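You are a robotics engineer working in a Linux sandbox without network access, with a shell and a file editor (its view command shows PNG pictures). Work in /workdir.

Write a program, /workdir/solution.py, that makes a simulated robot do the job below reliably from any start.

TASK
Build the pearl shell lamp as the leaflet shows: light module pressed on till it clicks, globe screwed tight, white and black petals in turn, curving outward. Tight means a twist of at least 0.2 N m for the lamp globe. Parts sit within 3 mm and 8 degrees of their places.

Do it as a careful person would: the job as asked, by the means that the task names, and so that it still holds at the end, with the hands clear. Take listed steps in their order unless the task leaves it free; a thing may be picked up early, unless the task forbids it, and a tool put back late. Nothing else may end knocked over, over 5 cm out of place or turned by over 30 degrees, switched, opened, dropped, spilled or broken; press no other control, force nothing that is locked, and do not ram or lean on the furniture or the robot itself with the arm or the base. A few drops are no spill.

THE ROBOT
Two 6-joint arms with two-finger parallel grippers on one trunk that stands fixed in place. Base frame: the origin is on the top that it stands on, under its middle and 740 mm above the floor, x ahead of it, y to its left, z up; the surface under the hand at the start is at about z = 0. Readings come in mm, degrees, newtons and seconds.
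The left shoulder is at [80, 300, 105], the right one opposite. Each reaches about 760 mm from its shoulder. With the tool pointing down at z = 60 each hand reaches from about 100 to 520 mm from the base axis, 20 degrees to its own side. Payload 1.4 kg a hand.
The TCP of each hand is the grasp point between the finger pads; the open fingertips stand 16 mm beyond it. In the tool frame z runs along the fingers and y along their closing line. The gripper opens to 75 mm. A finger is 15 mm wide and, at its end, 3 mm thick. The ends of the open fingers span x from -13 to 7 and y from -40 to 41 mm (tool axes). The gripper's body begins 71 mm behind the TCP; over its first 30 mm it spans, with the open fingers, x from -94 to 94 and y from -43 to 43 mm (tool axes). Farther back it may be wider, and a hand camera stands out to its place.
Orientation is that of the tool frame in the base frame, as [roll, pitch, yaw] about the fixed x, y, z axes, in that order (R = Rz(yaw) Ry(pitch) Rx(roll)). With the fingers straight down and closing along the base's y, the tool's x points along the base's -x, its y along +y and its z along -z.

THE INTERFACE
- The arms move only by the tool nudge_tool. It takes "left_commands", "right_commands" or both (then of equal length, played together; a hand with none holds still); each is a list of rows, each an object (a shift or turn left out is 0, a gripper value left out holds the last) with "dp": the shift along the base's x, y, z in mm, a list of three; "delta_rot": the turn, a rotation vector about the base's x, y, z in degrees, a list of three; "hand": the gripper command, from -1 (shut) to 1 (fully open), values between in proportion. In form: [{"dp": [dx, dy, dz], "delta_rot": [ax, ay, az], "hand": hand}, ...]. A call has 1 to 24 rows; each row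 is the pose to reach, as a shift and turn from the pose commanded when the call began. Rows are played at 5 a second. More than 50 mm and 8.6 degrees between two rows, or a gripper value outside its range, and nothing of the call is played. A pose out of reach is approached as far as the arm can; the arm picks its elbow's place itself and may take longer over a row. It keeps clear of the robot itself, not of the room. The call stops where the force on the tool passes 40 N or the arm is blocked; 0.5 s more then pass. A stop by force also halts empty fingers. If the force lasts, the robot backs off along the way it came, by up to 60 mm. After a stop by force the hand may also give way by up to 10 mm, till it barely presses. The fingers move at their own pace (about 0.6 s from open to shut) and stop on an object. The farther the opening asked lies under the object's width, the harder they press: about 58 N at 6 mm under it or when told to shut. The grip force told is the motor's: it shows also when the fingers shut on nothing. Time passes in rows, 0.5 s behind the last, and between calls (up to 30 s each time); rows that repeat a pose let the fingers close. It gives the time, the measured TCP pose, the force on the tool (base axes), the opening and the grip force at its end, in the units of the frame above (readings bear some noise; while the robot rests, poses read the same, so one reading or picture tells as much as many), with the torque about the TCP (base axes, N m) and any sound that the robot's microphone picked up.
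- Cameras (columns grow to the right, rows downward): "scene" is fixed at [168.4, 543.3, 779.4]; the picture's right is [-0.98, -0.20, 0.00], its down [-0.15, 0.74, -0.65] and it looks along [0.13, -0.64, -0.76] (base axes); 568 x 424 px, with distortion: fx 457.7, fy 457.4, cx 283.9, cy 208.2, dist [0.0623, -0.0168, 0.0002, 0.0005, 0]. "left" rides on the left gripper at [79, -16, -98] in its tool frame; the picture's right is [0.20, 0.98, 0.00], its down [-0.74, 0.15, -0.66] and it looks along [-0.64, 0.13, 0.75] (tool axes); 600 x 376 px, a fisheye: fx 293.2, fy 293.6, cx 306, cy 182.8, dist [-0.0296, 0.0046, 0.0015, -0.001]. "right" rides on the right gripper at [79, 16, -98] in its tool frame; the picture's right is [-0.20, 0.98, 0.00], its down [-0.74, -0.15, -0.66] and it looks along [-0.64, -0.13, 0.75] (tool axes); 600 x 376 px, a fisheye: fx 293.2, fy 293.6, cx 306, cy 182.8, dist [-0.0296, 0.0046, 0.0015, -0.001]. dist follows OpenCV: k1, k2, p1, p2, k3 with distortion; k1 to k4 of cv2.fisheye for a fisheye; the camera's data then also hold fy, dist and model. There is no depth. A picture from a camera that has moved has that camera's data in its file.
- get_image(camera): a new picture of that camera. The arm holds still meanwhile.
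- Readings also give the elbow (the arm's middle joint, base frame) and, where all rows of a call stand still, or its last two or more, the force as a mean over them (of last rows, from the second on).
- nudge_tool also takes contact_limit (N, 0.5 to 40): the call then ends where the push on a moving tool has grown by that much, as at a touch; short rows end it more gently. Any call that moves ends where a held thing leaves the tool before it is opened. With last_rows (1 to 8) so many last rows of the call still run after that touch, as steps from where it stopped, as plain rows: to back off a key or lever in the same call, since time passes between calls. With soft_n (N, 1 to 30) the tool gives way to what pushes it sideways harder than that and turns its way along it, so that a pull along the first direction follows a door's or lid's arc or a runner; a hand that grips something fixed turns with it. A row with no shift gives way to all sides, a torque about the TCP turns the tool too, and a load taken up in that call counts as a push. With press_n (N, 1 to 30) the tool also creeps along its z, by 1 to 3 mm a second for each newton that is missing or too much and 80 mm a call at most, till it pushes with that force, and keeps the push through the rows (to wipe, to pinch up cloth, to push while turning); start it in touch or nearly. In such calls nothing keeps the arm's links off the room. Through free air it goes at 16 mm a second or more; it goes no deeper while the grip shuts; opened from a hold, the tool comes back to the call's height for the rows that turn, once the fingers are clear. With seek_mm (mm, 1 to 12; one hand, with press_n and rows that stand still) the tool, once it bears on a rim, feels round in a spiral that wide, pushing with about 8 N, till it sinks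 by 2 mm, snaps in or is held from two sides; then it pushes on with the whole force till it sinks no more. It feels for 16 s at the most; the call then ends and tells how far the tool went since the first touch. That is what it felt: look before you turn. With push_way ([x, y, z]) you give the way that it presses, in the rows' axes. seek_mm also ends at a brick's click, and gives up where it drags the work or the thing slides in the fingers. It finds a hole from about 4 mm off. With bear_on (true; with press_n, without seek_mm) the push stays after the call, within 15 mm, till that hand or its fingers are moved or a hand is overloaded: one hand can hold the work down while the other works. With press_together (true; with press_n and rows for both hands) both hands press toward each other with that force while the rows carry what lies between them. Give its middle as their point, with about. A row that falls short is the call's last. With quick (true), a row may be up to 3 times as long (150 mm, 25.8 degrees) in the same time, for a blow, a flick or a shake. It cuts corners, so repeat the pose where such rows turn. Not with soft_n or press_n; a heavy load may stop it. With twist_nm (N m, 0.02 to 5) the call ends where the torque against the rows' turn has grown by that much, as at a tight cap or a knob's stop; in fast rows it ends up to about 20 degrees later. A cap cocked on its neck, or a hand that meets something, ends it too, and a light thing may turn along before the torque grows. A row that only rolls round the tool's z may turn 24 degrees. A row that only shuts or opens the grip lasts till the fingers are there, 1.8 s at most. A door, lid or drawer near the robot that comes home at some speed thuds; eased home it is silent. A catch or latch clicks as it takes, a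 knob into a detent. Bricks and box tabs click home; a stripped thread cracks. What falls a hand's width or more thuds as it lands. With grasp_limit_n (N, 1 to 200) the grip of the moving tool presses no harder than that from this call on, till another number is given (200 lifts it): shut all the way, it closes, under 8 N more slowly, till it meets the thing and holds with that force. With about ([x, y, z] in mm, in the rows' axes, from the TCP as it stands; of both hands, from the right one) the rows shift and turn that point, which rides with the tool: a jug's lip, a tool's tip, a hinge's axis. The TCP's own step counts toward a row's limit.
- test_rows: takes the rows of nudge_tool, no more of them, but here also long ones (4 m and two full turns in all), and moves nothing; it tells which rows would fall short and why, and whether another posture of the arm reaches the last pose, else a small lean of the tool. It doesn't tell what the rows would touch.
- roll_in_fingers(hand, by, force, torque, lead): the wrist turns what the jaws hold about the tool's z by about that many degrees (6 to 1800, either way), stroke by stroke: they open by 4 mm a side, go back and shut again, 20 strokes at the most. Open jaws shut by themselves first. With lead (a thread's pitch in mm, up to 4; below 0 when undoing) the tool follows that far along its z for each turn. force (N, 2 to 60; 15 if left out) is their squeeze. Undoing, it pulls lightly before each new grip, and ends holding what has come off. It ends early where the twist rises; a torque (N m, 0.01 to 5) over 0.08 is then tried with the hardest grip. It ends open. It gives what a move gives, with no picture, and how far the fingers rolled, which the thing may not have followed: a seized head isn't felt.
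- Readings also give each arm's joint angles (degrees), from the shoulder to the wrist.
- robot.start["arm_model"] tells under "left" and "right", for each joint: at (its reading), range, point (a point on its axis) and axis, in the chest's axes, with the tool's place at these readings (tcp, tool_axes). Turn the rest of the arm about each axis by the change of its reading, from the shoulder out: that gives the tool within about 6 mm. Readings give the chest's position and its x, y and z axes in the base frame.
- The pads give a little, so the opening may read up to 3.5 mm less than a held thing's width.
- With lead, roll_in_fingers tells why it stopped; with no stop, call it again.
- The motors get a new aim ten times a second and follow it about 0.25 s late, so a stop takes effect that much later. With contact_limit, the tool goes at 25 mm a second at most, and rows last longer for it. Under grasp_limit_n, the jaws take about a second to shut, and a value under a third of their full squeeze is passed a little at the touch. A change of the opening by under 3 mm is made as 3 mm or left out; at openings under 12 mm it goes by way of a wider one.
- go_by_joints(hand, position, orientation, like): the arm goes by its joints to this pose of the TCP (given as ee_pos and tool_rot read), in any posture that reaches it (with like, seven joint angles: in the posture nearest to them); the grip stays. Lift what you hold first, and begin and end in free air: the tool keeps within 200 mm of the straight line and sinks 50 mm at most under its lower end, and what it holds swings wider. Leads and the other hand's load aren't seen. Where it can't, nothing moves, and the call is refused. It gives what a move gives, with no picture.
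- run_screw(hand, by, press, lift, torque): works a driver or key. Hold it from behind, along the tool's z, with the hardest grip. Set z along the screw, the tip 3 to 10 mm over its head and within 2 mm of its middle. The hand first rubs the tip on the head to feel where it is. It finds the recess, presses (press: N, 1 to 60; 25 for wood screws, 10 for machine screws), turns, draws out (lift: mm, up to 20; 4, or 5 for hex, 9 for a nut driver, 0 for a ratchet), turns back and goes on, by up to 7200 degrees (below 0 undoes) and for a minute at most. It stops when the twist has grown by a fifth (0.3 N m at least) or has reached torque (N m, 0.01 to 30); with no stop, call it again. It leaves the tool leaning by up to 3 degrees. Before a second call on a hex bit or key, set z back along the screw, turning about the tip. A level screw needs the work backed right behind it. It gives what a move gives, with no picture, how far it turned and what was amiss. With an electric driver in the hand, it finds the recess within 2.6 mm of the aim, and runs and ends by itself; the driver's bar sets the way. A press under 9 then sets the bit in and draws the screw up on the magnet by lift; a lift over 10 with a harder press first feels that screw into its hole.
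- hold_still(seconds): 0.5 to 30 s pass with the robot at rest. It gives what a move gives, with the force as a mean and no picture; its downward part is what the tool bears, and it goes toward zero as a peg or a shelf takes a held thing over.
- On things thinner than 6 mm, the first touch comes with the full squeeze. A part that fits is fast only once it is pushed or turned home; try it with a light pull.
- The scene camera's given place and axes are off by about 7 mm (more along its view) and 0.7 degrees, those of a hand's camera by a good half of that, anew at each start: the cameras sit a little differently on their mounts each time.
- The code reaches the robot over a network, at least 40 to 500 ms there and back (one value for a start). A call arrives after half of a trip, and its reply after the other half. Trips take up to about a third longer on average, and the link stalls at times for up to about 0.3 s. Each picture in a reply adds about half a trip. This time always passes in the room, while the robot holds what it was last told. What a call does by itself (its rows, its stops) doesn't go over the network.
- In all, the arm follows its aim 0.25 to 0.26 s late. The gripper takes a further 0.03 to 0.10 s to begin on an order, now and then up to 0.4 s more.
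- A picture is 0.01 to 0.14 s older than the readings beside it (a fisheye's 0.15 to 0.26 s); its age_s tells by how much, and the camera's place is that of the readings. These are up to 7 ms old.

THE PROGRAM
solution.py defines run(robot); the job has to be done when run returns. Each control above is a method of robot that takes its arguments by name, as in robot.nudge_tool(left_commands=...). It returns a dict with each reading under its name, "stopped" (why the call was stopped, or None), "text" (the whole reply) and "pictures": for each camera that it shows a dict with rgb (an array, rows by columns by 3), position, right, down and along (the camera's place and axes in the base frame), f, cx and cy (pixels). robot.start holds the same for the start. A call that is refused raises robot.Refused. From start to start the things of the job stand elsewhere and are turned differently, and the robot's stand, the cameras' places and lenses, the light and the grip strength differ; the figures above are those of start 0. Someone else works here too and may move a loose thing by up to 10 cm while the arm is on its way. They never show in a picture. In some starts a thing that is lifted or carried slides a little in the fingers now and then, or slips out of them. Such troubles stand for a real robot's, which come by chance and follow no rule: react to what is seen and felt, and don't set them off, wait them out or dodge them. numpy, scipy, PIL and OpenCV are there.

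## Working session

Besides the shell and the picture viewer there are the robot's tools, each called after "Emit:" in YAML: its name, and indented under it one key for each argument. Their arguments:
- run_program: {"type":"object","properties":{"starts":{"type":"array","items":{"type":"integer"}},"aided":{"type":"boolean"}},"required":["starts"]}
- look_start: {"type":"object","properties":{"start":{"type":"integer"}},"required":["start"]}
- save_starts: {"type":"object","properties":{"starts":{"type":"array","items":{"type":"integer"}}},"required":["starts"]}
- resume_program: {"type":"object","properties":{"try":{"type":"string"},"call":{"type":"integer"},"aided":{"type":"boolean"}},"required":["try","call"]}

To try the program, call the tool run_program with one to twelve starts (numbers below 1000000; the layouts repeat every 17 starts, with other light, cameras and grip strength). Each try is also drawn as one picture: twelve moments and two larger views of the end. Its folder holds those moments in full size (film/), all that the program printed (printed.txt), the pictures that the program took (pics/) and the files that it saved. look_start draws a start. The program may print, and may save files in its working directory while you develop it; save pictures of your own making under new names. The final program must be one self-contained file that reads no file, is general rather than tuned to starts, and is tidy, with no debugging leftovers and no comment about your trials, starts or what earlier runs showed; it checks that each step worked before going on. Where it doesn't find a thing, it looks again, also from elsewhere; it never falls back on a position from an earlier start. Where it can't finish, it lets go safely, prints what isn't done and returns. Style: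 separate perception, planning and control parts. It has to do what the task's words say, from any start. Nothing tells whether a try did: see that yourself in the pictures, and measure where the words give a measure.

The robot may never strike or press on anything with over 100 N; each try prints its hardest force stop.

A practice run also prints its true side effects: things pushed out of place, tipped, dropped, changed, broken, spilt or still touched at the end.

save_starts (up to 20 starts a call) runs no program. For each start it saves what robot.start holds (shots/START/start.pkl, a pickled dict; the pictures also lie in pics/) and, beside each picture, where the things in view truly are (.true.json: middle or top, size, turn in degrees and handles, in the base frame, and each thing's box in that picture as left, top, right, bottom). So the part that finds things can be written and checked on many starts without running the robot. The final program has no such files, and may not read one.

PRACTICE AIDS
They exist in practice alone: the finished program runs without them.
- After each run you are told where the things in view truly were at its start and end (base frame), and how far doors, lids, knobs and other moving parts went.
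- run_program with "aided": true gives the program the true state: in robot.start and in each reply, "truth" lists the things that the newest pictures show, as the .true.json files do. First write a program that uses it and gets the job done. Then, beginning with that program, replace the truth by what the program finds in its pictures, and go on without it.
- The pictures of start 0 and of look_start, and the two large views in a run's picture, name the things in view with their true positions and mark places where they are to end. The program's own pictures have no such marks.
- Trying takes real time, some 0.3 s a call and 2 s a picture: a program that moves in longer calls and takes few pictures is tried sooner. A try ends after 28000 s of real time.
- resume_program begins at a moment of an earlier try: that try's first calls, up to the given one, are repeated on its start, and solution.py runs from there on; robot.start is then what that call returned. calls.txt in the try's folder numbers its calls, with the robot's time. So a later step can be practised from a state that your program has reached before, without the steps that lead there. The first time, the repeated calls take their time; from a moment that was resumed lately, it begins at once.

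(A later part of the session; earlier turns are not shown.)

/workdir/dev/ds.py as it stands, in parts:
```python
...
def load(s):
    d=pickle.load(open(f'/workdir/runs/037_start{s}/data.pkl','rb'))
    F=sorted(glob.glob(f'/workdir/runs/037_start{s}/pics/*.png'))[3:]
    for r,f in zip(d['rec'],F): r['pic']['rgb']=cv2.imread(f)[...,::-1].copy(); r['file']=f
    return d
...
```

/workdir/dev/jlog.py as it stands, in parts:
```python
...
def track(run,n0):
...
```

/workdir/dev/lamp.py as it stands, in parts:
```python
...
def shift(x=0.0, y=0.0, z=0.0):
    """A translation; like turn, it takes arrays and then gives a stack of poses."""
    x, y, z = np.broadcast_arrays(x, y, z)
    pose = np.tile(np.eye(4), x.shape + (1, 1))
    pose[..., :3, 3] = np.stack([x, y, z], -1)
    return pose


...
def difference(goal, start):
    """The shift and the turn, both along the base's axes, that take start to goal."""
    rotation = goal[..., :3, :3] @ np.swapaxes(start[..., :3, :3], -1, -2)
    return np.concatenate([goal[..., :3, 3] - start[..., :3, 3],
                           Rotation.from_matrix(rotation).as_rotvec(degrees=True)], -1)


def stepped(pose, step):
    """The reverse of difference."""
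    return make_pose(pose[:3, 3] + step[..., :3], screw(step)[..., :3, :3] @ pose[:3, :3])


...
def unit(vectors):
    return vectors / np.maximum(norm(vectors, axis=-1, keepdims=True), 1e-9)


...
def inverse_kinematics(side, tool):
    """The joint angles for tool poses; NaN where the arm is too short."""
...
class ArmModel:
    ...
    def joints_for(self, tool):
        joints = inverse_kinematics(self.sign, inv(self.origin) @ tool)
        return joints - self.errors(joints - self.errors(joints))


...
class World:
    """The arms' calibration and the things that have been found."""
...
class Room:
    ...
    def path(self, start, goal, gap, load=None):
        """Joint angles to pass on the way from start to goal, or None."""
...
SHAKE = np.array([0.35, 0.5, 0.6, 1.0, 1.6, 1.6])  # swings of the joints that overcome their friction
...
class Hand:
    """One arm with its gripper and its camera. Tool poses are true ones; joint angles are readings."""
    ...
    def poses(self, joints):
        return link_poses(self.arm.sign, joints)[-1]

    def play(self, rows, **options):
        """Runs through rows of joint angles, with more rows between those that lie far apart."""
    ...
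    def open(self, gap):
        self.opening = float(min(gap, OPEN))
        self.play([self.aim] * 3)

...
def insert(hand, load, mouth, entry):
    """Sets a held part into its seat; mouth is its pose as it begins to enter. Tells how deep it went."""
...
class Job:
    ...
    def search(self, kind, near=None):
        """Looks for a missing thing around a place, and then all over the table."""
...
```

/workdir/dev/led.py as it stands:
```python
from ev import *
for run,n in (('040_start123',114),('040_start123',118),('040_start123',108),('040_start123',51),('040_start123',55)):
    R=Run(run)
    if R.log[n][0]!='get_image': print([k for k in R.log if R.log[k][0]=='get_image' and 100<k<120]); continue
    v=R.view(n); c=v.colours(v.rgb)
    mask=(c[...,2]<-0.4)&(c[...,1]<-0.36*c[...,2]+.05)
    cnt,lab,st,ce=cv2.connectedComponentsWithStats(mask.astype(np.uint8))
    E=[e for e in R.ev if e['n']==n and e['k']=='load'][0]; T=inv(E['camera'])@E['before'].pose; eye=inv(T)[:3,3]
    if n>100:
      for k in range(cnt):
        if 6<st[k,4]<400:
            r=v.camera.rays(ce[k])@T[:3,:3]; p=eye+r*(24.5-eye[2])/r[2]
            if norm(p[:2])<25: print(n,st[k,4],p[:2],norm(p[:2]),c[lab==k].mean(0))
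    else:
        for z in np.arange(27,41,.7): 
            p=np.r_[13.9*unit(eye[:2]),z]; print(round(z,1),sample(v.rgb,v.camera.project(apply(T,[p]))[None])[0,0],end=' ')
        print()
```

```bash
cd /workdir/dev; export OMP_NUM_THREADS=1 OPENBLAS_NUM_THREADS=1; sed -i "s/('040_start123',108),//" led.py; python led.py | tail -2; ls ../runs/040*; grep -A3 -h "PICK battery" ../runs/040*/out.txt | cut -c1-220
```

```text
27.0 [23 48 82] 27.7 [25 49 83] 28.4 [27 51 85] 29.1 [27 52 85] 29.8 [24 49 83] 30.5 [22 47 82] 31.2 [22 46 79] 31.9 [24 45 77] 32.6 [32 48 75] 33.3 [50 61 81] 34.0 [82 85 94] 34.7 [112 110 106] 35.4 [122 115 103] 36.1 [120 112  99] 36.8 [118 110 101] 37.5 [105 101 100] 38.2 [77 79 88] 38.9 [47 58 77] 39.6 [30 50 75] 40.3 [26 48 77] 
27.0 [ 31  57 101] 27.7 [ 31  57 101] 28.4 [ 31  57 101] 29.1 [ 33  57 100] 29.8 [35 57 97] 30.5 [48 64 98] 31.2 [ 83  91 111] 31.9 [120 121 127] 32.6 [142 137 133] 33.3 [147 140 133] 34.0 [144 138 134] 34.7 [129 126 131] 35.4 [ 96 100 119] 36.1 [ 59  73 106] 36.8 [ 39  62 105] 37.5 [ 33  61 111] 38.2 [ 34  63 115] 38.9 [ 36  64 116] 39.6 [ 33  61 109] 40.3 [24 52 95] 
../runs/040_start119:
calls.txt
ck
film
film.png
log.pkl
out.txt
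pics
printed.txt
solution.py
v

../runs/040_start123:
calls.txt
ck
film
film.png
log.pkl
out.txt
pics
printed.txt
solution.py
v

../runs/040_start127:
calls.txt
ck
film
film.png
log.pkl
out.txt
pics
printed.txt
solution.py
v

../runs/040_start129:
calls.txt
ck
film
film.png
log.pkl
out.txt
pics
printed.txt
solution.py
v
[42 56s] PICK battery left cost 4.5 w 27.0 open 46 gc 1.0 at [441.3 155.4 19.5] down 30.
[45 75s]   take truth [443.0, 154.0, 20.0] tilt 0 err [-1.2 0.4 -0.3] dtilt 0.1
[49 84s]   gap 27.0 slip [ 1.7 -0. 1.3 0. 0.2 0. ]
[51 86s]   load own True 1 seen 0.71 m 0.89 step [-1.4 0.2 0.1 0.4 0.4 0. ] sd [1.3 0.4 0.7 0.6 1.8 0.8] truth [444.0, 154.0, 63.0] tilt 0 err [ 0.4 -1.5 -1.1] dtilt 0.8
--
[42 54s] PICK battery right cost 2.9 w 27.0 open 46 gc 0.0 at [ 150.2 -133.8 19.6] down 0.
[45 77s]   take truth [149.0, -132.0, 20.0] tilt 0 err [ 2.2 -1.9 0.3] dtilt 0.3
[49 86s]   gap 26.7 slip [-0.5 -0. 0.1 -0. 0. 0. ]
[51 88s]   load own True 1 seen 0.57 m 0.95 step [ 1.1 -0. 3.2 -0.3 -0.9 -0. ] sd [0.8 0.4 1.1 0.5 1.4 0.8] truth [150.0, -130.0, 63.0] tilt 1 err [ 1.1 -3.3 3.3] dtilt -0.5
--
[42 63s] PICK battery left cost 3.4 w 27.0 open 46 gc 0.0 at [148.8 341.8 19.5] down 0.
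Trying again: the left arm stopped: out of reach.
[45 85s] PICK battery left cost 3.4 w 27.0 open 46 gc 0.0 at [148.8 341.8 19.5] down 0.
Trying again: the left arm stopped: out of reach.
[49 89s] PICK battery left cost 3.4 w 27.0 open 46 gc 0.0 at [148.8 341.8 19.5] down 0.
Trying again: the left arm stopped: out of reach.
[53 93s] PICK battery left cost 3.4 w 27.0 open 46 gc 0.0 at [148.8 341.8 19.5] down 0.
Trying again: the left arm stopped: out of reach.
[57 98s] PICK battery left cost 3.4 w 27.0 open 46 gc 0.0 at [148.8 341.8 19.5] down 0.
Trying again: the left arm stopped: out of reach.
[61 102s] PICK battery left cost 3.4 w 27.0 open 46 gc 0.0 at [148.8 341.8 19.5] down 0.
Trying again: the left arm stopped: out of reach.
[65 106s] PICK battery left cost 3.4 w 27.0 open 46 gc 0.0 at [148.8 341.8 19.5] down 0.
Trying again: the left arm stopped: out of reach.
[69 110s] PICK battery left cost 3.4 w 27.0 open 46 gc 0.0 at [148.8 341.8 19.5] down 0.
Trying again: the left arm stopped: out of reach.
[73 114s] PICK battery left cost 3.4 w 27.0 open 46 gc 0.0 at [148.8 341.8 19.5] down 0.
Trying again: the left arm stopped: out of reach.
[77 118s] PICK battery left cost 3.4 w 27.0 open 46 gc 0.0 at [148.8 341.8 19.5] down 0.
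Trying again: the left arm stopped: out of reach.
[81 122s] PICK battery left cost 3.4 w 27.0 open 46 gc 0.0 at [148.8 341.8 19.5] down 0.
Trying again: the left arm stopped: out of reach.
[85 126s] PICK battery left cost 3.4 w 27.0 open 46 gc 0.0 at [148.8 341.8 19.5] down 0.
Trying again: the left arm stopped: out of reach.
[89 130s] PICK battery left cost 3.4 w 27.0 open 46 gc 0.0 at [148.8 341.8 19.5] down 0.
Trying again: the left arm stopped: out of reach.
[93 134s] PICK battery left cost 3.4 w 27.0 open 46 gc 0.0 at [148.8 341.8 19.5] down 0.
Trying again: the left arm stopped: out of reach.
[97 139s] PICK battery left cost 3.4 w 27.0 open 46 gc 0.0 at [148.8 341.8 19.5] down 0.
Trying again: the left arm stopped: out of reach.
[101 143s] PICK battery left cost 3.4 w 27.0 open 46 gc 0.0 at [148.8 341.8 19.5] down 0.
Trying again: the left arm stopped: out of reach.
[105 147s] PICK battery left cost 3.4 w 27.0 open 46 gc 0.0 at [148.8 341.8 19.5] down 0.
Trying again: the left arm stopped: out of reach.
[109 151s] PICK battery left cost 3.4 w 27.0 open 46 gc 0.0 at [148.8 341.8 19.5] down 0.
Trying again: the left arm stopped: out of reach.
[113 155s] PICK battery left cost 3.4 w 27.0 open 46 gc 0.0 at [148.8 341.8 19.5] down 0.
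Trying again: the left arm stopped: out of reach.
[117 159s] PICK battery left cost 3.4 w 27.0 open 46 gc 0.0 at [148.8 341.8 19.5] down 0.
Trying again: the left arm stopped: out of reach.
[121 163s] PICK battery left cost 3.4 w 27.0 open 46 gc 0.0 at [148.8 341.8 19.5] down 0.
Trying again: the left arm stopped: out of reach.
[125 168s] PICK battery left cost 3.4 w 27.0 open 46 gc 0.0 at [148.8 341.8 19.5] down 0.
Trying again: the left arm stopped: out of reach.
[129 172s] PICK battery left cost 3.4 w 27.0 open 46 gc 0.0 at [148.8 341.8 19.5] down 0.
Trying again: the left arm stopped: out of reach.
[133 176s] PICK battery left cost 3.4 w 27.0 open 46 gc 0.0 at [148.8 341.8 19.5] down 0.
Trying again: the left arm stopped: out of reach.
[137 180s] PICK battery left cost 3.4 w 27.0 open 46 gc 0.0 at [148.8 341.8 19.5] down 0.
Trying again: the left arm stopped: out of reach.
[141 184s] PICK battery left cost 3.4 w 27.0 open 46 gc 0.0 at [148.8 341.8 19.5] down 0.
Trying again: the left arm stopped: out of reach.
[145 188s] PICK battery left cost 3.4 w 27.0 open 46 gc 0.0 at [148.8 341.8 19.5] down 0.
Trying again: the left arm stopped: out of reach.
[149 192s] PICK battery left cost 3.4 w 27.0 open 46 gc 0.0 at [148.8 341.8 19.5] down 0.
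Trying again: the left arm stopped: out of reach.
[153 197s] PICK battery left cost 3.4 w 27.0 open 46 gc 0.0 at [148.8 341.8 19.5] down 0.
Trying again: the left arm stopped: out of reach.
[157 201s] PICK battery left cost 3.4 w 27.0 open 46 gc 0.0 at [148.8 341.8 19.5] down 0.
Trying again: the left arm stopped: out of reach.
Not done: fitting the battery, fitting the module, pressing the module on, fitting the globe, screwing the globe tight, fitting the white petal, fitting the black petal
[162 207s] END cpu 24
--
[42 65s] PICK battery right cost 2.6 w 27.0 open 46 gc 0.0 at [259.1 54.1 19.6] down 0.
[46 88s]   take truth [257.0, 53.0, 20.0] tilt 0 err [-1.4 -0.6 -0. ] dtilt 0.4
Trying again: the right hand has missed the battery.
[54 106s] search battery [255.6 52.4 19.5]
[60 116s] PICK battery right cost 2.4 w 27.0 open 46 gc 0.0 at [283.4 -21.2 19.5] down 0.
[64 127s]   take truth [283.0, -20.0, 20.0] tilt 0 err [-1.3 0.3 -0.1] dtilt 0.3
[70 142s]   gap 27.0 slip [ 1.1 -0. 0.8 -0. 0.2 -0. ]
[72 145s]   load own True 1 seen 0.64 m 0.96 step [-0.4 -0.1 0.1 -0.1 1.6 -0. ] sd [0.7 0.4 1.2 0.5 1.2 0.8] truth [282.0, -19.0, 63.0] tilt 0 err [-0.2 -0.4 -0.4] dtilt 1.7
```

```bash
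cd /workdir/dev; export OMP_NUM_THREADS=1 OPENBLAS_NUM_THREADS=1; cat jlog.py; python jlog.py 040_start123 42 42 60 2>&1 | cut -c1-200; cat ../runs/041_start119/solution.py
```

```text
from wrap import *
np.set_printoptions(precision=2,suppress=True,linewidth=220)
def calls(run):
    d=pickle.load(open(f'/workdir/runs/{run}/log.pkl','rb')); return d
def track(run,n0):
    job=pickle.load(open(f'/workdir/runs/{run}/ck/{n0}.pkl','rb')); aim={h:job.hands[h].poses(job.hands[h].aim) for h in SIDES}
    for n,name,k,r in calls(run)['log']:
        if n<=n0 or name!='nudge_tool': continue
        h='left' if 'left_commands' in k else 'right'; rows=k[h+'_commands']
        P=stepped(aim[h],np.array([c['dp']+c['delta_rot'] for c in rows])); aim[h]=P[-1]
        Q=inverse_kinematics(SIDES[h],P); m=inverse_kinematics(SIDES[h],read_pose(r,h))
        if r['stopped'] or 'out of reach' in r['text']: aim[h]=read_pose(r,h)
        yield n,h,Q,m,r
if __name__=='__main__':
    run,n0,a,b=sys.argv[1],*map(int,sys.argv[2:]); m0=None
    for n,h,Q,m,r in track(run,n0):
        if a<=n<=b: print(n,h[0],len(Q),'daim',Q[-1]-q0,'dq',m-m0,'err',m-Q[-1],r[h+'_ft_force'])
        m0=m;q0=Q[-1]
Traceback (most recent call last):
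  File "/workdir/dev/jlog.py", line 17, in <module>
    if a<=n<=b: print(n,h[0],len(Q),'daim',Q[-1]-q0,'dq',m-m0,'err',m-Q[-1],r[h+'_ft_force'])
                                                 ^^
NameError: name 'q0' is not defined. Did you mean: 'n0'?
import sys; sys.path.insert(0,'/workdir/dev')
from wrap import *
def run(robot):
    W=World(robot.start); out={}; rng=np.random.default_rng(0)
    H={h:Hand(robot,W.arms[h]) for h in SIDES}
    for h,q0 in (('left',[20,35,65,55,85,10.]),('right',[10,-5,110,70,95,30.])):
        a=H[h]; q0=np.array(q0); a.play([q0]*3); u=np.array([.1,.1,.15,.3,.3,.3]); L=[]
        for k in list(range(0,13))+list(range(11,-13,-1))+list(range(-11,4)):
            a.play([q0+u*k]); L.append(np.r_[k,a.joints-q0])
        out[h,'loop']=np.array(L)
        A=np.array([.35,.5,.8,1.3,1.6,1.6])
        for amp,half,n in ((.7,1,10),(1.5,1,10),(1.5,1,20),(1,2,20),(2.5,1,20)):
            L=[]
            for r in range(7):
                q=q0+rng.normal(0,1,6); a.play([q+rng.choice([-1,1],6)*2]); i=np.arange(n)[:,None]
                a.play(np.r_[q+amp*A*(-1)**(i//half)*(1-i/n),[q,q]]); L.append(a.joints-q)
            out[h,amp,half,n]=np.array(L)
    pickle.dump(out,open('o.pkl','wb'))
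```

```bash
cd /workdir/dev; export OMP_NUM_THREADS=1 OPENBLAS_NUM_THREADS=1; python jlog.py 040_start123 42 44 62 2>&1 | cut -c1-200; python - <<'E'
import pickle,numpy as np
np.set_printoptions(precision=2,suppress=True,linewidth=200)
o=pickle.load(open('/workdir/runs/041_start119/o.pkl','rb')); u=np.array([.1,.1,.15,.3,.3,.3])
L=o['right','loop']
for r in L[::2]: print(int(r[0]),r[1:]-u*r[0])
E
```

```text
44 r 10 daim [ 0. -0.  0.  0.  0. -0.] dq [0.04 0.32 0.01 0.09 0.41 0.34] err [ 0.02  0.04  0.1  -0.08 -0.1  -0.07] [-0.1, -0.2, -2.1]
46 r 12 daim [ -0.15   1.53   8.39 -10.21   0.21  -0.05] dq [-0.16  1.65  8.11 -9.96  0.2   0.04] err [ 0.    0.16 -0.18  0.17 -0.11  0.02] [0.6, -0.1, -0.7]
47 r 9 daim [ 0.01  1.51  4.06 -5.66  0.01 -0.1 ] dq [-0.21  1.36  4.17 -5.63 -0.   -0.01] err [-0.21  0.   -0.07  0.21 -0.12  0.11] [-0.8, 0.0, 2.0]
48 r 5 daim [0. 0. 0. 0. 0. 0.] dq [ 0.1  0.  -0.  -0.   0.   0. ] err [-0.11  0.01 -0.07  0.21 -0.12  0.11] [-0.6, -0.9, 0.0]
49 r 2 daim [0. 0. 0. 0. 0. 0.] dq [0. 0. 0. 0. 0. 0.] err [-0.11  0.01 -0.07  0.21 -0.12  0.11] [-1.1, -0.1, 0.5]
50 r 8 daim [ 0.   -2.78 -8.12 10.89  0.    0.  ] dq [ 0.15 -2.45 -8.02 10.26 -0.   -0.25] err [ 0.04  0.33  0.03 -0.42 -0.12 -0.14] [-0.6, -2.1, -3.5]
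52 r 1 daim [ 0.04 -0.72 -8.15  8.66 -0.01 -0.15] dq [-0.03 -0.48 -7.97  7.04 -0.01 -0.13] err [-0.03  0.58  0.21 -2.04 -0.12 -0.11] [1.4, 0.1, -2.0]
53 r 15 daim [   9.28   28.41  -30.38    1.88   -1.17 -101.46] dq [  9.21  27.44 -30.19   3.57  -0.93 -99.55] err [-0.1  -0.4   0.4  -0.36  0.12  1.8 ] [-2.5, -6.9, -2.7]
54 r 10 daim [ 0.  0. -0.  0.  0.  0.] dq [ 0.09  0.5  -0.71  0.59 -0.26 -1.59] err [-0.01  0.11 -0.31  0.24 -0.14  0.21] [-0.7, -0.9, -0.4]
56 r 10 daim [-0.61 -0.53  2.23 -1.29 -0.68 -0.98] dq [-0.55 -0.33  2.06 -1.22 -0.62 -1.03] err [ 0.04  0.31 -0.49  0.3  -0.08  0.16] [-1.8, -4.8, -2.5]
57 r 6 daim [-0.03 -0.14  2.13 -2.09 -0.06  0.07] dq [-0.02 -0.22  1.84 -1.23  0.09 -0.01] err [ 0.04  0.23 -0.78  1.16  0.07  0.08] [0.8, 4.6, 7.6]
58 r 6 daim [-0.07 -0.49  0.86 -0.19 -0.26 -0.07] dq [-0.03 -1.06  1.59 -1.43 -0.1   0.05] err [ 0.09 -0.34 -0.05 -0.08  0.22  0.2 ] [-2.0, -5.9, 2.9]
59 r 6 daim [ 0.02 -0.07  0.15 -0.08 -0.    0.02] dq [ 0.05 -0.12  0.12 -0.1  -0.02 -0.05] err [ 0.12 -0.39 -0.08 -0.1   0.2   0.12] [-1.0, -2.3, 2.4]
60 r 6 daim [ 0.07  0.   -0.05  0.05 -0.    0.07] dq [ 0.04  0.2  -0.27  0.27  0.04  0.05] err [ 0.09 -0.19 -0.3   0.12  0.25  0.1 ] [-1.1, -3.4, 1.9]
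61 r 6 daim [ 0.02 -0.02  0.03 -0.01 -0.    0.02] dq [ 0.05  0.07 -0.12  0.05 -0.   -0.05] err [ 0.13 -0.1  -0.45  0.17  0.25  0.04] [0.0, -1.4, 3.6]
62 r 6 daim [ 0.05  0.09 -0.13  0.04 -0.    0.05] dq [-0.06 -0.14  0.21 -0.17 -0.02 -0.06] err [ 0.02 -0.33 -0.1  -0.04  0.22 -0.07] [1.1, 3.7, 8.7]
0 [-0.05 -0.04  0.12  0.24 -0.26 -0.34]
2 [-0.02 -0.22  0.02 -0.34 -0.49 -0.6 ]
4 [-0.15 -0.22 -0.04 -0.45 -0.53 -0.66]
6 [-0.01 -0.09 -0.13 -0.34 -0.51 -0.45]
8 [ 0.09 -0.2   0.02 -0.5  -0.37 -0.47]
10 [ 0.04 -0.07 -0.19 -0.35 -0.49 -0.64]
12 [-0.   -0.09 -0.2  -0.22 -0.36 -0.29]
10 [0.03 0.11 0.01 0.33 0.21 0.33]
8 [0.17 0.19 0.07 0.43 0.64 0.63]
6 [ 0.08  0.29 -0.07  0.57  0.53  0.66]
4 [ 0.16  0.3  -0.04  0.51  0.58  0.66]
2 [ 0.16  0.18 -0.05  0.57  0.68  0.78]
0 [0.13 0.23 0.07 0.55 0.57 0.48]
-2 [-0.23  0.04  0.19  0.47  0.45  0.54]
-4 [0.11 0.2  0.03 0.6  0.6  0.52]
-6 [0.01 0.19 0.08 0.64 0.4  0.45]
-8 [ 0.01 -0.06  0.21  0.49  0.56  0.66]
-10 [ 0.06  0.24 -0.19  0.8   0.72  0.55]
-12 [0.15 0.12 0.14 0.59 0.68 0.67]
-10 [-0.01 -0.09 -0.01  0.02 -0.04 -0.07]
-8 [ 0.03  0.08 -0.19 -0.25 -0.32 -0.28]
-6 [ 0.01 -0.12  0.02 -0.58 -0.26 -0.55]
-4 [-0.06 -0.16 -0.06 -0.47 -0.31 -0.45]
-2 [-0.13 -0.1  -0.19 -0.32 -0.6  -0.75]
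0 [-0.03 -0.3   0.05 -0.5  -0.35 -0.49]
2 [-0.13 -0.08 -0.23 -0.39 -0.54 -0.81]
```

```bash
cd /workdir/dev; export OMP_NUM_THREADS=1 OPENBLAS_NUM_THREADS=1; python - <<'E'
from jlog import *
for run in ('040_start119','040_start129','040_start123'):
    print(run); last=None
    for n,h,Q,m,r in track(run,42):
        if len(Q)>=10 and norm(Q[-1]-Q[-2])<1e-3 and norm(Q[-5]-Q[-6])>.5 and n<200:
            if last is not None and norm(m-last)<2: continue
            print(n,h[0],m.round(),m-Q[-1]); last=m
for s in (119,123,129):
    o=pickle.load(open(f'/workdir/runs/041_start{s}/o.pkl','rb'))
    for h in SIDES:
        L=o[h,'loop']; u=np.array([.1,.1,.15,.3,.3,.3]); E=L[:,1:]-u*L[:,:1]; up=np.r_[E[5:13],E[42:]].mean(0); dn=E[18:37].mean(0)
        print(s,h,'mid',(up+dn)/2,'band',(dn-up)/2,'sd',E[18:37].std(0))
E
```

```text
040_start119
44 l [ 20.   2. 111.  34.  85. -10.] [ 0.17 -0.02  0.1   0.5   0.36 -0.01]
46 l [ 20.   8. 113.  25.  84. -10.] [-0.02  0.13  0.09  0.34  0.01 -0.15]
54 l [ 53.  33.  65.  48.  83. -13.] [ 0.1  -0.07 -0.03  0.05  0.16  0.08]
57 l [ 52.  33.  66.  49.  82. -13.] [-0.02  0.02  0.36  0.1   0.15  0.05]
70 l [ 52.  32.  70.  45.  83. -13.] [-0.12 -0.61 -0.44  0.16 -0.12 -0.08]
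71 l [ 52.  32.  61.  54.  83. -13.] [-0.14 -0.06 -0.07 -0.25 -0.2  -0.21]
75 l [54. 33. 64. 50. 90.  1.] [-0.11  0.03 -0.18  0.19 -0.26 -0.16]
89 l [54. 33. 68. 47. 91.  2.] [-0.03 -0.64 -0.33  0.3  -0.11  0.01]
90 l [54. 34. 57. 56. 91.  2.] [-0.06 -0.3   0.19 -0.52 -0.27 -0.28]
94 l [ 52.  35.  62.  52.  83. -13.] [-0.06  0.05  0.53  0.45  0.01 -0.  ]
96 l [ 52.  34.  63.  50.  83. -13.] [-0.02  0.3  -0.41  0.73  0.32  0.1 ]
109 l [ 52.  33.  68.  46.  82. -13.] [-0.11 -0.13 -0.69  0.53  0.03 -0.14]
112 l [ 52.  33.  62.  50.  82. -13.] [-0.11  0.29 -0.68  0.3   0.05 -0.19]
116 l [53. 34. 63. 51. 90.  1.] [-0.04 -0.18  0.61 -0.19 -0.28 -0.16]
118 l [54. 33. 65. 49. 91.  2.] [-0.09  0.38 -0.51  0.73 -0.41 -0.16]
130 l [54. 31. 71. 44. 92.  2.] [-0.01 -0.29 -0.54  0.61 -0.03  0.11]
133 l [54. 31. 66. 45. 92.  2.] [-0.12  0.12  0.29 -0.32 -0.42 -0.19]
137 l [ 53.  32.  65.  48.  84. -13.] [ 0.1  -0.09  0.06 -0.03  0.21  0.14]
139 l [ 49.  12. 117. -15.  75. -10.] [-0.01  0.08  0.19  1.12  0.09 -0.14]
153 l [ 49.  13. 118. -19.  75.  -9.] [-0.02 -0.18 -0.24  0.11 -0.15  0.2 ]
156 l [ 49.  11. 116. -18.  74.  -9.] [-0.03  0.28  0.2   0.14 -0.07 -0.02]
161 l [ 64.  17. 105.  -1. 127.  22.] [ 0.05 -0.07  0.26  0.22 -0.35 -0.13]
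165 l [ 60.  15. 109.  -7. 116.  13.] [-0.14  0.03 -0.04  0.77 -0.27  0.09]
040_start129
45 r [ 68.  27.  75.  76.  89. -92.] [-0.01 -0.05 -0.03  0.04  0.03  0.02]
47 r [ 68.  27.  85.  66.  89. -92.] [-0.1  -0.02 -0.1   0.15  0.04 -0.11]
63 r [ 59.  15.  91.  71.  89. -95.] [-0.01  0.12 -0.12  0.27  0.04 -0.05]
65 r [ 60.  16.  99.  61.  89. -95.] [ 0.16  0.08 -0.26  0.2   0.21  0.  ]
75 r [  30.   -3.  110.   71.   90. -104.] [ 0.18  0.01  0.12  0.24 -0.41  0.05]
77 r [  30.   -3.  112.   69.   92. -103.] [-0.02  0.16  0.06  0.06 -0.41 -0.19]
90 r [  30.   -4.  114.   67.   92. -103.] [ 0.29 -0.57 -0.65  0.73  0.73  0.39]
91 r [  30.   -5.  106.   75.   92. -103.] [-0.06 -0.08  0.05 -0.37 -0.45 -0.39]
95 r [  30.   -3.  110.   71.   92. -103.] [-0.02  0.08 -0.07  0.14  0.02 -0.17]
97 r [  32.   -4.  113.   68.   93. -102.] [-0.09  0.22  0.03  0.22 -0.39 -0.19]
106 r [  30.   -3.  115.   64.   93. -103.] [-0.13 -0.05  0.08 -0.04 -0.35  0.09]
109 r [  31.   -4.  110.   70.   93. -103.] [-0.1  -0.17  0.22 -0.18 -0.66 -0.4 ]
115 r [ 36.  -4. 115.  65.  99. -98.] [ 0.07  0.18 -0.06 -0.07 -0.59 -0.28]
124 r [ 35.  -4. 118.  62.  99. -99.] [ 0.19  0.12  0.12 -0.18 -0.21  0.18]
131 r [ -6.  18.  91.  68.  90. -95.] [-0.06 -0.05 -0.01  0.22 -0.02 -0.13]
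133 r [ -7.  20.  98.  59.  89. -95.] [-0.04  0.16 -0.27  0.26  0.04  0.05]
142 r [ 11.  -2. 108.  72.  89. 102.] [ 0.08  0.   -0.04  0.18 -0.   -0.15]
147 r [ 12.  -1. 112.  67.  90. 103.] [-0.07  0.09 -0.05  0.02 -0.06 -0.17]
155 r [ 29.   1. 100.  78.  89. -86.] [-0.11  0.06  0.06 -0.03 -0.13 -0.09]
158 r [ 29.   0. 108.  70.  89. -87.] [ 0.   -0.05  0.01  0.11  0.16 -0.04]
165 r [-98. -31. 135.  60.  62. -60.] [ 0.13  0.18  0.    0.1   0.03 -0.16]
167 r [-92. -28. 142.  47.  63. -53.] [-0.41  0.43 -0.06  0.28 -0.31 -0.51]
176 r [ 55. -15. 131.  55. 135. -96.] [ 0.01  0.3  -0.12  0.16 -0.99 -0.12]
178 r [ 55. -15. 132.  53. 136. -96.] [-0.11 -0.06  0.01  0.34 -1.15 -0.35]
188 r [ 52. -14. 136.  47. 136. -99.] [ 0.24  0.27  0.04  0.05 -0.36  0.21]
192 r [  52.  -16.  131.   51.  138. -100.] [-0.22  0.14  0.12 -0.47 -1.24 -0.41]
196 r [ 55. -15. 131.  55. 137. -95.] [-0.09  0.06  0.01  0.09 -0.41 -0.08]
198 r [ 59. -10. 140.  43. 151. -92.] [-0.08  0.21 -0.11  0.15 -1.33 -0.23]
040_start123
44 r [ 63.  -7. 116.  71.  93.  -0.] [ 0.02  0.04  0.1  -0.08 -0.1  -0.07]
46 r [ 62.  -6. 124.  61.  93.  -0.] [ 0.    0.16 -0.18  0.17 -0.11  0.02]
54 r [  72.   21.   82.   76.   92. -102.] [-0.01  0.11 -0.31  0.24 -0.14  0.21]
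56 r [  71.   20.   84.   75.   91. -103.] [ 0.04  0.31 -0.49  0.3  -0.08  0.16]
68 r [  71.   19.   88.   72.   92. -103.] [ 0.24 -0.47 -0.72  0.68  0.53  0.04]
69 r [  71.   19.   80.   80.   92. -103.] [-0.05  0.27 -0.2  -0.02 -0.2   0.07]
73 r [  71.   20.   83.   76.   91. -103.] [ 0.08 -0.13  0.32 -0.06 -0.14  0.  ]
87 r [  72.   19.   87.   72.   92. -102.] [ 0.09 -0.77 -0.18  0.64  0.57  0.  ]
88 r [  72.   20.   79.   80.   92. -102.] [ 0.06  0.11  0.33 -0.45 -0.28 -0.28]
94 r [ 58.  18.  86.  76.  92. 110.] [ 0.19 -0.11  0.23  0.21  0.08 -0.04]
96 r [ 58.  18.  87.  74.  91. 110.] [ 0.04  0.01  0.35 -0.02  0.38  0.23]
100 r [ 58.  18.  90.  71.  91. 109.] [ 0.07 -0.04  0.05  0.06  0.12  0.1 ]
107 r [ 3. 18. 91. 69. 93. 96.] [ 0.03 -0.17  0.16 -0.11  0.04  0.17]
109 r [ 3. 21. 98. 61. 93. 96.] [ 0.07  0.14 -0.25  0.04 -0.04 -0.04]
117 r [ 59.  18.  84.  77.  92. 110.] [ 0.08  0.09 -0.11 -0.07  0.   -0.31]
119 r [ 59.  18.  86.  76.  92. 110.] [ 0.06 -0.06  0.26  0.05 -0.11 -0.4 ]
133 r [ 59.  19.  88.  73.  92. 111.] [ 0.21  0.02 -0.04  0.17 -0.01  0.  ]
141 l [ 59.   7.  91.  72.  86. -19.] [-0.14  0.05 -0.03 -0.3   0.04  0.07]
144 l [ 59.   8.  99.  65.  86. -20.] [-0.    0.18  0.01  0.38 -0.09  0.04]
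152 l [29. 43. 61. 61. 61. 53.] [ 0.    0.02 -0.23  0.28  0.11 -0.1 ]
154 l [31. 47. 64. 54. 61. 56.] [-0.06  0.23 -0.6  -0.07 -0.1  -0.21]
164 l [ 83. -32. 149.  -0. 144.  25.] [-0.12  0.04 -0.15  0.74 -0.39 -0.09]
119 left mid [-0.03  0.14 -0.07  0.07 -0.01 -0.06] band [ 0.06  0.25 -0.07  0.58  0.54  0.5 ] sd [0.07 0.14 0.31 0.23 0.17 0.1 ]
119 right mid [ 0.02  0.02 -0.03  0.1   0.08  0.05] band [0.05 0.14 0.08 0.49 0.5  0.54] sd [0.09 0.09 0.1  0.08 0.11 0.11]
123 left mid [ 0.   -0.02  0.11 -0.02 -0.01 -0.  ] band [ 0.05  0.27 -0.04  0.64  0.45  0.5 ] sd [0.08 0.09 0.25 0.19 0.18 0.12]
123 right mid [ 0.02 -0.07  0.1  -0.05 -0.03 -0.01] band [0.08 0.17 0.03 0.43 0.52 0.62] sd [0.11 0.13 0.13 0.12 0.13 0.15]
129 left mid [-0.05  0.09  0.    0.04 -0.06 -0.09] band [ 0.07  0.24 -0.02  0.48  0.55  0.54] sd [0.08 0.1  0.22 0.16 0.15 0.1 ]
129 right mid [ 0.01 -0.05  0.03  0.04 -0.02 -0.02] band [0.05 0.14 0.08 0.4  0.58 0.56] sd [0.14 0.17 0.18 0.09 0.12 0.14]
```

```bash
cd /workdir; cat > solution.py <<'E'
import sys; sys.path.insert(0,'/workdir/dev')
from wrap import *
FR=np.array([0.05,0.18,0.04,0.5,0.5,0.5])
def go(a,tool,ff,shake,count,hold,sc=.1):
    goal=a.arm.joints_for(tool); start,end=a.poses([a.joints,goal]); i=np.arange(1,count+hold+1)[:,None]
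    rows=inverse_kinematics(a.arm.sign,stepped(start,np.minimum(i/count,1)*difference(end,start)))
    fade=np.clip((count+hold-1-i)/max(hold-3,1),0,1)
    a.play(rows+ff*FR*np.clip((goal-a.joints)/sc,-1,1)+shake*SHAKE*fade*(-1)**i)
def run(robot):
    W=World(robot.start); out=[]; s=int(re.search(r'start(\d+)',os.getcwd()).group(1)); rng=np.random.default_rng(s)
    h='left' if s%2 else 'right'; a=Hand(robot,W.arms[h])
    for q0 in ([[0,33,65,48,83,-13.],[10,-3,112,69,92,-60.]] if s%4<2 else [[10,20,83,76,92,-100],[0,15,109,0,116,13.]]):
        a.play([np.array(q0)]*3); T0=shift(z=20)@a.tool
        for rep in range(8):
            for name,ff,sh,count,hold in (('plain',0,0,3,3),('ff',1,0,3,3),('ff.7',.7,0,3,3),('dith',0,.7,1,9),('ff.6+d',.6,.25,3,5)):
                v=unit(rng.normal(0,1,3))*8; T=shift(*rng.normal(0,2,3))@T0
                a.play([a.arm.joints_for(shift(*v)@T)]*2); go(a,T,ff,sh,count,hold); out.append((tuple(q0),name,'big',difference(a.tool,T),v))
                v=unit(rng.normal(0,1,3))*2; T=shift(*v)@a.tool; go(a,T,ff,sh*.5 if ff==0 else sh,min(count,2),4 if name=='dith' else hold); out.append((tuple(q0),name,'small',difference(a.tool,T),v))
    pickle.dump(out,open('o.pkl','wb'))
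E
```

```text
(no output)
```

Emit:
run_program:
  starts: [102,103,104,105]
  aided: true

```text
start 102: the program ran to its end; ended at 424 s after 242 calls; force stops 0; side effects: none; picture: runs/043_start102/film.png
truly, at the start (base frame, mm): lamp base middle [367.0, -104.0, 31.0], turned 72.0 degrees; lamp battery middle [443.0, 154.0, 20.0], turned 60.0 degrees; white shell petal middle [363.0, 251.0, 10.0], turned -106.0 degrees; white shell petal middle [109.0, -126.0, 10.0], turned -64.0 degrees; white shell petal middle [218.0, -172.0, 10.0], turned 132.0 degrees; black shell petal middle [319.0, -391.0, 10.0], turned -175.0 degrees; black shell petal middle [340.0, -273.0, 16.0], turned 16.0 degrees; black shell petal middle [311.0, -527.0, 2.0], turned -172.0 degrees; light module middle [174.0, -485.0, 12.0], turned 45.0 degrees; lamp globe middle [180.0, -343.0, 29.0], turned 123.0 degrees; leaflet middle [657.0, -65.0, 133.0], turned -95.0 degrees; polished half shell middle [670.0, -550.0, 6.0], turned -90.0 degrees
truly, at the end (base frame, mm): lamp base middle [367.0, -104.0, 31.0], turned 72.0 degrees; lamp battery middle [443.0, 154.0, 20.0], turned 60.0 degrees; white shell petal middle [363.0, 251.0, 10.0], turned -106.0 degrees; white shell petal middle [109.0, -126.0, 10.0], turned -64.0 degrees; white shell petal middle [218.0, -172.0, 10.0], turned 132.0 degrees; black shell petal middle [319.0, -391.0, 10.0], turned -175.0 degrees; black shell petal middle [340.0, -273.0, 16.0], turned 16.0 degrees; black shell petal middle [311.0, -527.0, 2.0], turned -172.0 degrees; light module middle [174.0, -485.0, 12.0], turned 45.0 degrees; lamp globe middle [180.0, -343.0, 29.0], turned 123.0 degrees; polished half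 shell middle [670.0, -550.0, 6.0], turned -90.0 degrees; leaflet middle [657.0, -65.0, 133.0], turned -95.0 degrees; polished half shell middle [610.0, -700.0, 6.0], turned -20.0 degrees

start 103: the program ran to its end; ended at 432 s after 242 calls; force stops 0; side effects: none; picture: runs/043_start103/film.png
truly, at the start (base frame, mm): lamp base middle [391.0, 34.0, 31.0], turned 66.0 degrees; lamp battery middle [220.0, 117.0, 20.0], turned 58.0 degrees; white shell petal middle [269.0, 226.0, 10.0], turned 16.0 degrees; white shell petal middle [462.0, 335.0, 10.0], turned -58.0 degrees; white shell petal middle [501.0, 446.0, 10.0], turned 68.0 degrees; black shell petal middle [468.0, -419.0, 10.0], turned 88.0 degrees; black shell petal middle [284.0, -151.0, 10.0], turned 49.0 degrees; black shell petal middle [166.0, -182.0, 10.0], turned -102.0 degrees; light module middle [510.0, -221.0, 12.0], turned -123.0 degrees; lamp globe middle [105.0, 77.0, 29.0], turned -58.0 degrees; polished half shell middle [670.0, -350.0, 6.0], turned -90.0 degrees; leaflet middle [644.0, 93.0, 133.0], turned -85.0 degrees; polished half shell middle [610.0, -500.0, 6.0], turned -20.0 degrees
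truly, at the end (base frame, mm): lamp base middle [391.0, 34.0, 31.0], turned 66.0 degrees; lamp battery middle [220.0, 117.0, 20.0], turned 58.0 degrees; white shell petal middle [269.0, 226.0, 10.0], turned 16.0 degrees; white shell petal middle [462.0, 335.0, 10.0], turned -58.0 degrees; white shell petal middle [501.0, 446.0, 10.0], turned 68.0 degrees; black shell petal middle [468.0, -419.0, 10.0], turned 88.0 degrees; black shell petal middle [284.0, -151.0, 10.0], turned 49.0 degrees; black shell petal middle [166.0, -182.0, 10.0], turned -102.0 degrees; light module middle [510.0, -221.0, 12.0], turned -123.0 degrees; lamp globe middle [105.0, 77.0, 29.0], turned -58.0 degrees; leaflet middle [644.0, 93.0, 133.0], turned -85.0 degrees; polished half shell middle [670.0, -350.0, 6.0], turned -90.0 degrees; polished half shell middle [610.0, -500.0, 6.0], turned -20.0 degrees

start 104: the program ran to its end; ended at 477 s after 242 calls; force stops 0; side effects: none; picture: runs/043_start104/film.png
truly, at the start (base frame, mm): lamp base middle [170.0, -78.0, 31.0], turned 109.0 degrees; lamp battery middle [288.0, 86.0, 20.0], turned -152.0 degrees; white shell petal middle [157.0, 103.0, 10.0], turned -142.0 degrees; white shell petal middle [420.0, 133.0, 15.0], turned -103.0 degrees; white shell petal middle [431.0, 244.0, 10.0], turned -157.0 degrees; black shell petal middle [363.0, -466.0, 16.0], turned 180.0 degrees; black shell petal middle [213.0, -324.0, 10.0], turned 155.0 degrees; black shell petal middle [482.0, -205.0, 10.0], turned 71.0 degrees; light module middle [411.0, -174.0, 12.0], turned 37.0 degrees; lamp globe middle [341.0, -69.0, 29.0], turned 88.0 degrees; leaflet middle [597.0, 82.0, 133.0], turned -86.0 degrees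; polished half shell middle [670.0, -450.0, 6.0], turned -90.0 degrees; polished half shell middle [610.0, -600.0, 6.0], turned -20.0 degrees
truly, at the end (base frame, mm): lamp base middle [170.0, -78.0, 31.0], turned 109.0 degrees; lamp battery middle [288.0, 86.0, 20.0], turned -152.0 degrees; white shell petal middle [157.0, 103.0, 10.0], turned -142.0 degrees; white shell petal middle [420.0, 133.0, 15.0], turned -103.0 degrees; white shell petal middle [431.0, 244.0, 10.0], turned -157.0 degrees; black shell petal middle [363.0, -466.0, 16.0], turned 180.0 degrees; black shell petal middle [213.0, -324.0, 10.0], turned 155.0 degrees; black shell petal middle [482.0, -205.0, 10.0], turned 71.0 degrees; light module middle [411.0, -174.0, 12.0], turned 37.0 degrees; lamp globe middle [341.0, -69.0, 29.0], turned 88.0 degrees; leaflet middle [597.0, 82.0, 133.0], turned -86.0 degrees; polished half shell middle [670.0, -450.0, 6.0], turned -90.0 degrees; polished half shell middle [610.0, -600.0, 6.0], turned -20.0 degrees

start 105: the program ran to its end; ended at 403 s after 242 calls; force stops 0; side effects: none; picture: runs/043_start105/film.png
truly, at the start (base frame, mm): lamp base middle [376.0, -18.0, 31.0], turned 4.0 degrees; lamp battery middle [275.0, 309.0, 20.0], turned -56.0 degrees; white shell petal middle [173.0, 113.0, 10.0], turned 23.0 degrees; white shell petal middle [325.0, 158.0, 10.0], turned 136.0 degrees; white shell petal middle [448.0, 161.0, 10.0], turned -171.0 degrees; black shell petal middle [547.0, -194.0, 10.0], turned -87.0 degrees; black shell petal middle [208.0, -101.0, 10.0], turned -85.0 degrees; black shell petal middle [93.0, -99.0, 10.0], turned 96.0 degrees; light module middle [565.0, -113.0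, 12.0], turned -103.0 degrees; lamp globe middle [241.0, -251.0, 29.0], turned -159.0 degrees; leaflet middle [634.0, 198.0, 133.0], turned -83.0 degrees; polished half shell middle [670.0, -350.0, 6.0], turned -90.0 degrees; polished half shell middle [610.0, -500.0, 6.0], turned -20.0 degrees
truly, at the end (base frame, mm): lamp base middle [376.0, -18.0, 31.0], turned 4.0 degrees; lamp battery middle [275.0, 309.0, 20.0], turned -56.0 degrees; white shell petal middle [173.0, 113.0, 10.0], turned 23.0 degrees; white shell petal middle [325.0, 158.0, 10.0], turned 136.0 degrees; white shell petal middle [448.0, 161.0, 10.0], turned -171.0 degrees; black shell petal middle [547.0, -194.0, 10.0], turned -87.0 degrees; black shell petal middle [208.0, -101.0, 10.0], turned -85.0 degrees; black shell petal middle [93.0, -99.0, 10.0], turned 96.0 degrees; light module middle [565.0, -113.0, 12.0], turned -103.0 degrees; lamp globe middle [241.0, -251.0, 29.0], turned -159.0 degrees; polished half shell middle [670.0, -350.0, 6.0], turned -90.0 degrees; polished half shell middle [610.0, -500.0, 6.0], turned -20.0 degrees; leaflet middle [639.0, 198.0, 133.0], turned -84.0 degrees
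```

```bash
cd /workdir/dev; export OMP_NUM_THREADS=1 OPENBLAS_NUM_THREADS=1; python - <<'E'
from wrap import *
np.set_printoptions(precision=2,suppress=True,linewidth=220)
D=[x for s in (102,103,104,105) for x in pickle.load(open(f'/workdir/runs/043_start{s}/o.pkl','rb'))]
for size in ('big','small'):
  for name in ('plain','ff','ff.7','dith','ff.6+d'):
    o=[]
    for q in sorted(set(d[0] for d in D)):
        E=np.array([d[3][:3] for d in D if d[:3]==(q,name,size)]); V=np.array([d[4] for d in D if d[:3]==(q,name,size)])
        o.append(np.sqrt((E**2).mean(0)))
    E=np.array([d[3][:3] for d in D if d[1:3]==(name,size)]); V=np.array([d[4] for d in D if d[1:3]==(name,size)])*(-1 if size=='big' else 1)
    print(size,name,*o,'all %.2f'%np.sqrt((E**2).sum(1).mean()),'along %.2f'%np.mean(np.sum(E*unit(V),1)),E.mean(0))
E
```

```text
big plain [1.32 0.64 2.67] [1.66 0.9  2.19] [1.3  0.8  1.09] [1.28 0.43 1.31] all 2.48 along -0.27 [-0.09 -0.34 -0.56]
big ff [0.6  0.56 1.11] [0.92 0.78 0.96] [1.24 0.7  0.87] [1.75 0.74 0.79] all 1.68 along -0.43 [-0.23 -0.28 -0.44]
big ff.7 [0.67 0.53 1.48] [0.82 0.74 1.64] [0.48 1.04 0.66] [0.57 0.65 0.81] all 1.58 along -0.02 [-0.28 -0.17 -0.58]
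big dith [1.06 0.81 1.26] [1.22 0.43 2.15] [0.48 0.9  0.72] [0.85 0.48 0.89] all 1.80 along 0.14 [-0.2  -0.25 -0.55]
big ff.6+d [0.66 0.56 1.26] [0.97 0.53 1.76] [0.42 0.35 0.76] [0.84 0.62 0.86] all 1.53 along 0.19 [-0.22 -0.22 -0.59]
small plain [1.02 0.68 1.09] [1.17 0.7  1.7 ] [0.91 0.62 0.73] [0.76 0.44 1.07] all 1.67 along -0.31 [-0.25 -0.25 -0.39]
small ff [0.9  0.61 1.14] [0.91 0.71 1.1 ] [0.93 0.44 0.6 ] [1.19 0.54 0.68] all 1.47 along -0.34 [-0.25 -0.24 -0.41]
small ff.7 [0.58 0.56 1.04] [0.88 0.33 1.47] [0.66 0.8  0.65] [1.22 0.55 0.81] all 1.48 along -0.17 [-0.15 -0.11 -0.16]
small dith [1.26 0.66 1.84] [1.44 0.61 1.9 ] [0.78 0.61 0.72] [0.85 0.45 0.96] all 1.92 along 0.27 [-0.13 -0.2  -0.35]
small ff.6+d [0.72 0.66 1.32] [1.17 0.59 1.86] [0.93 0.5  0.49] [0.67 0.58 0.63] all 1.61 along -0.06 [-0.03 -0.09 -0.38]
```

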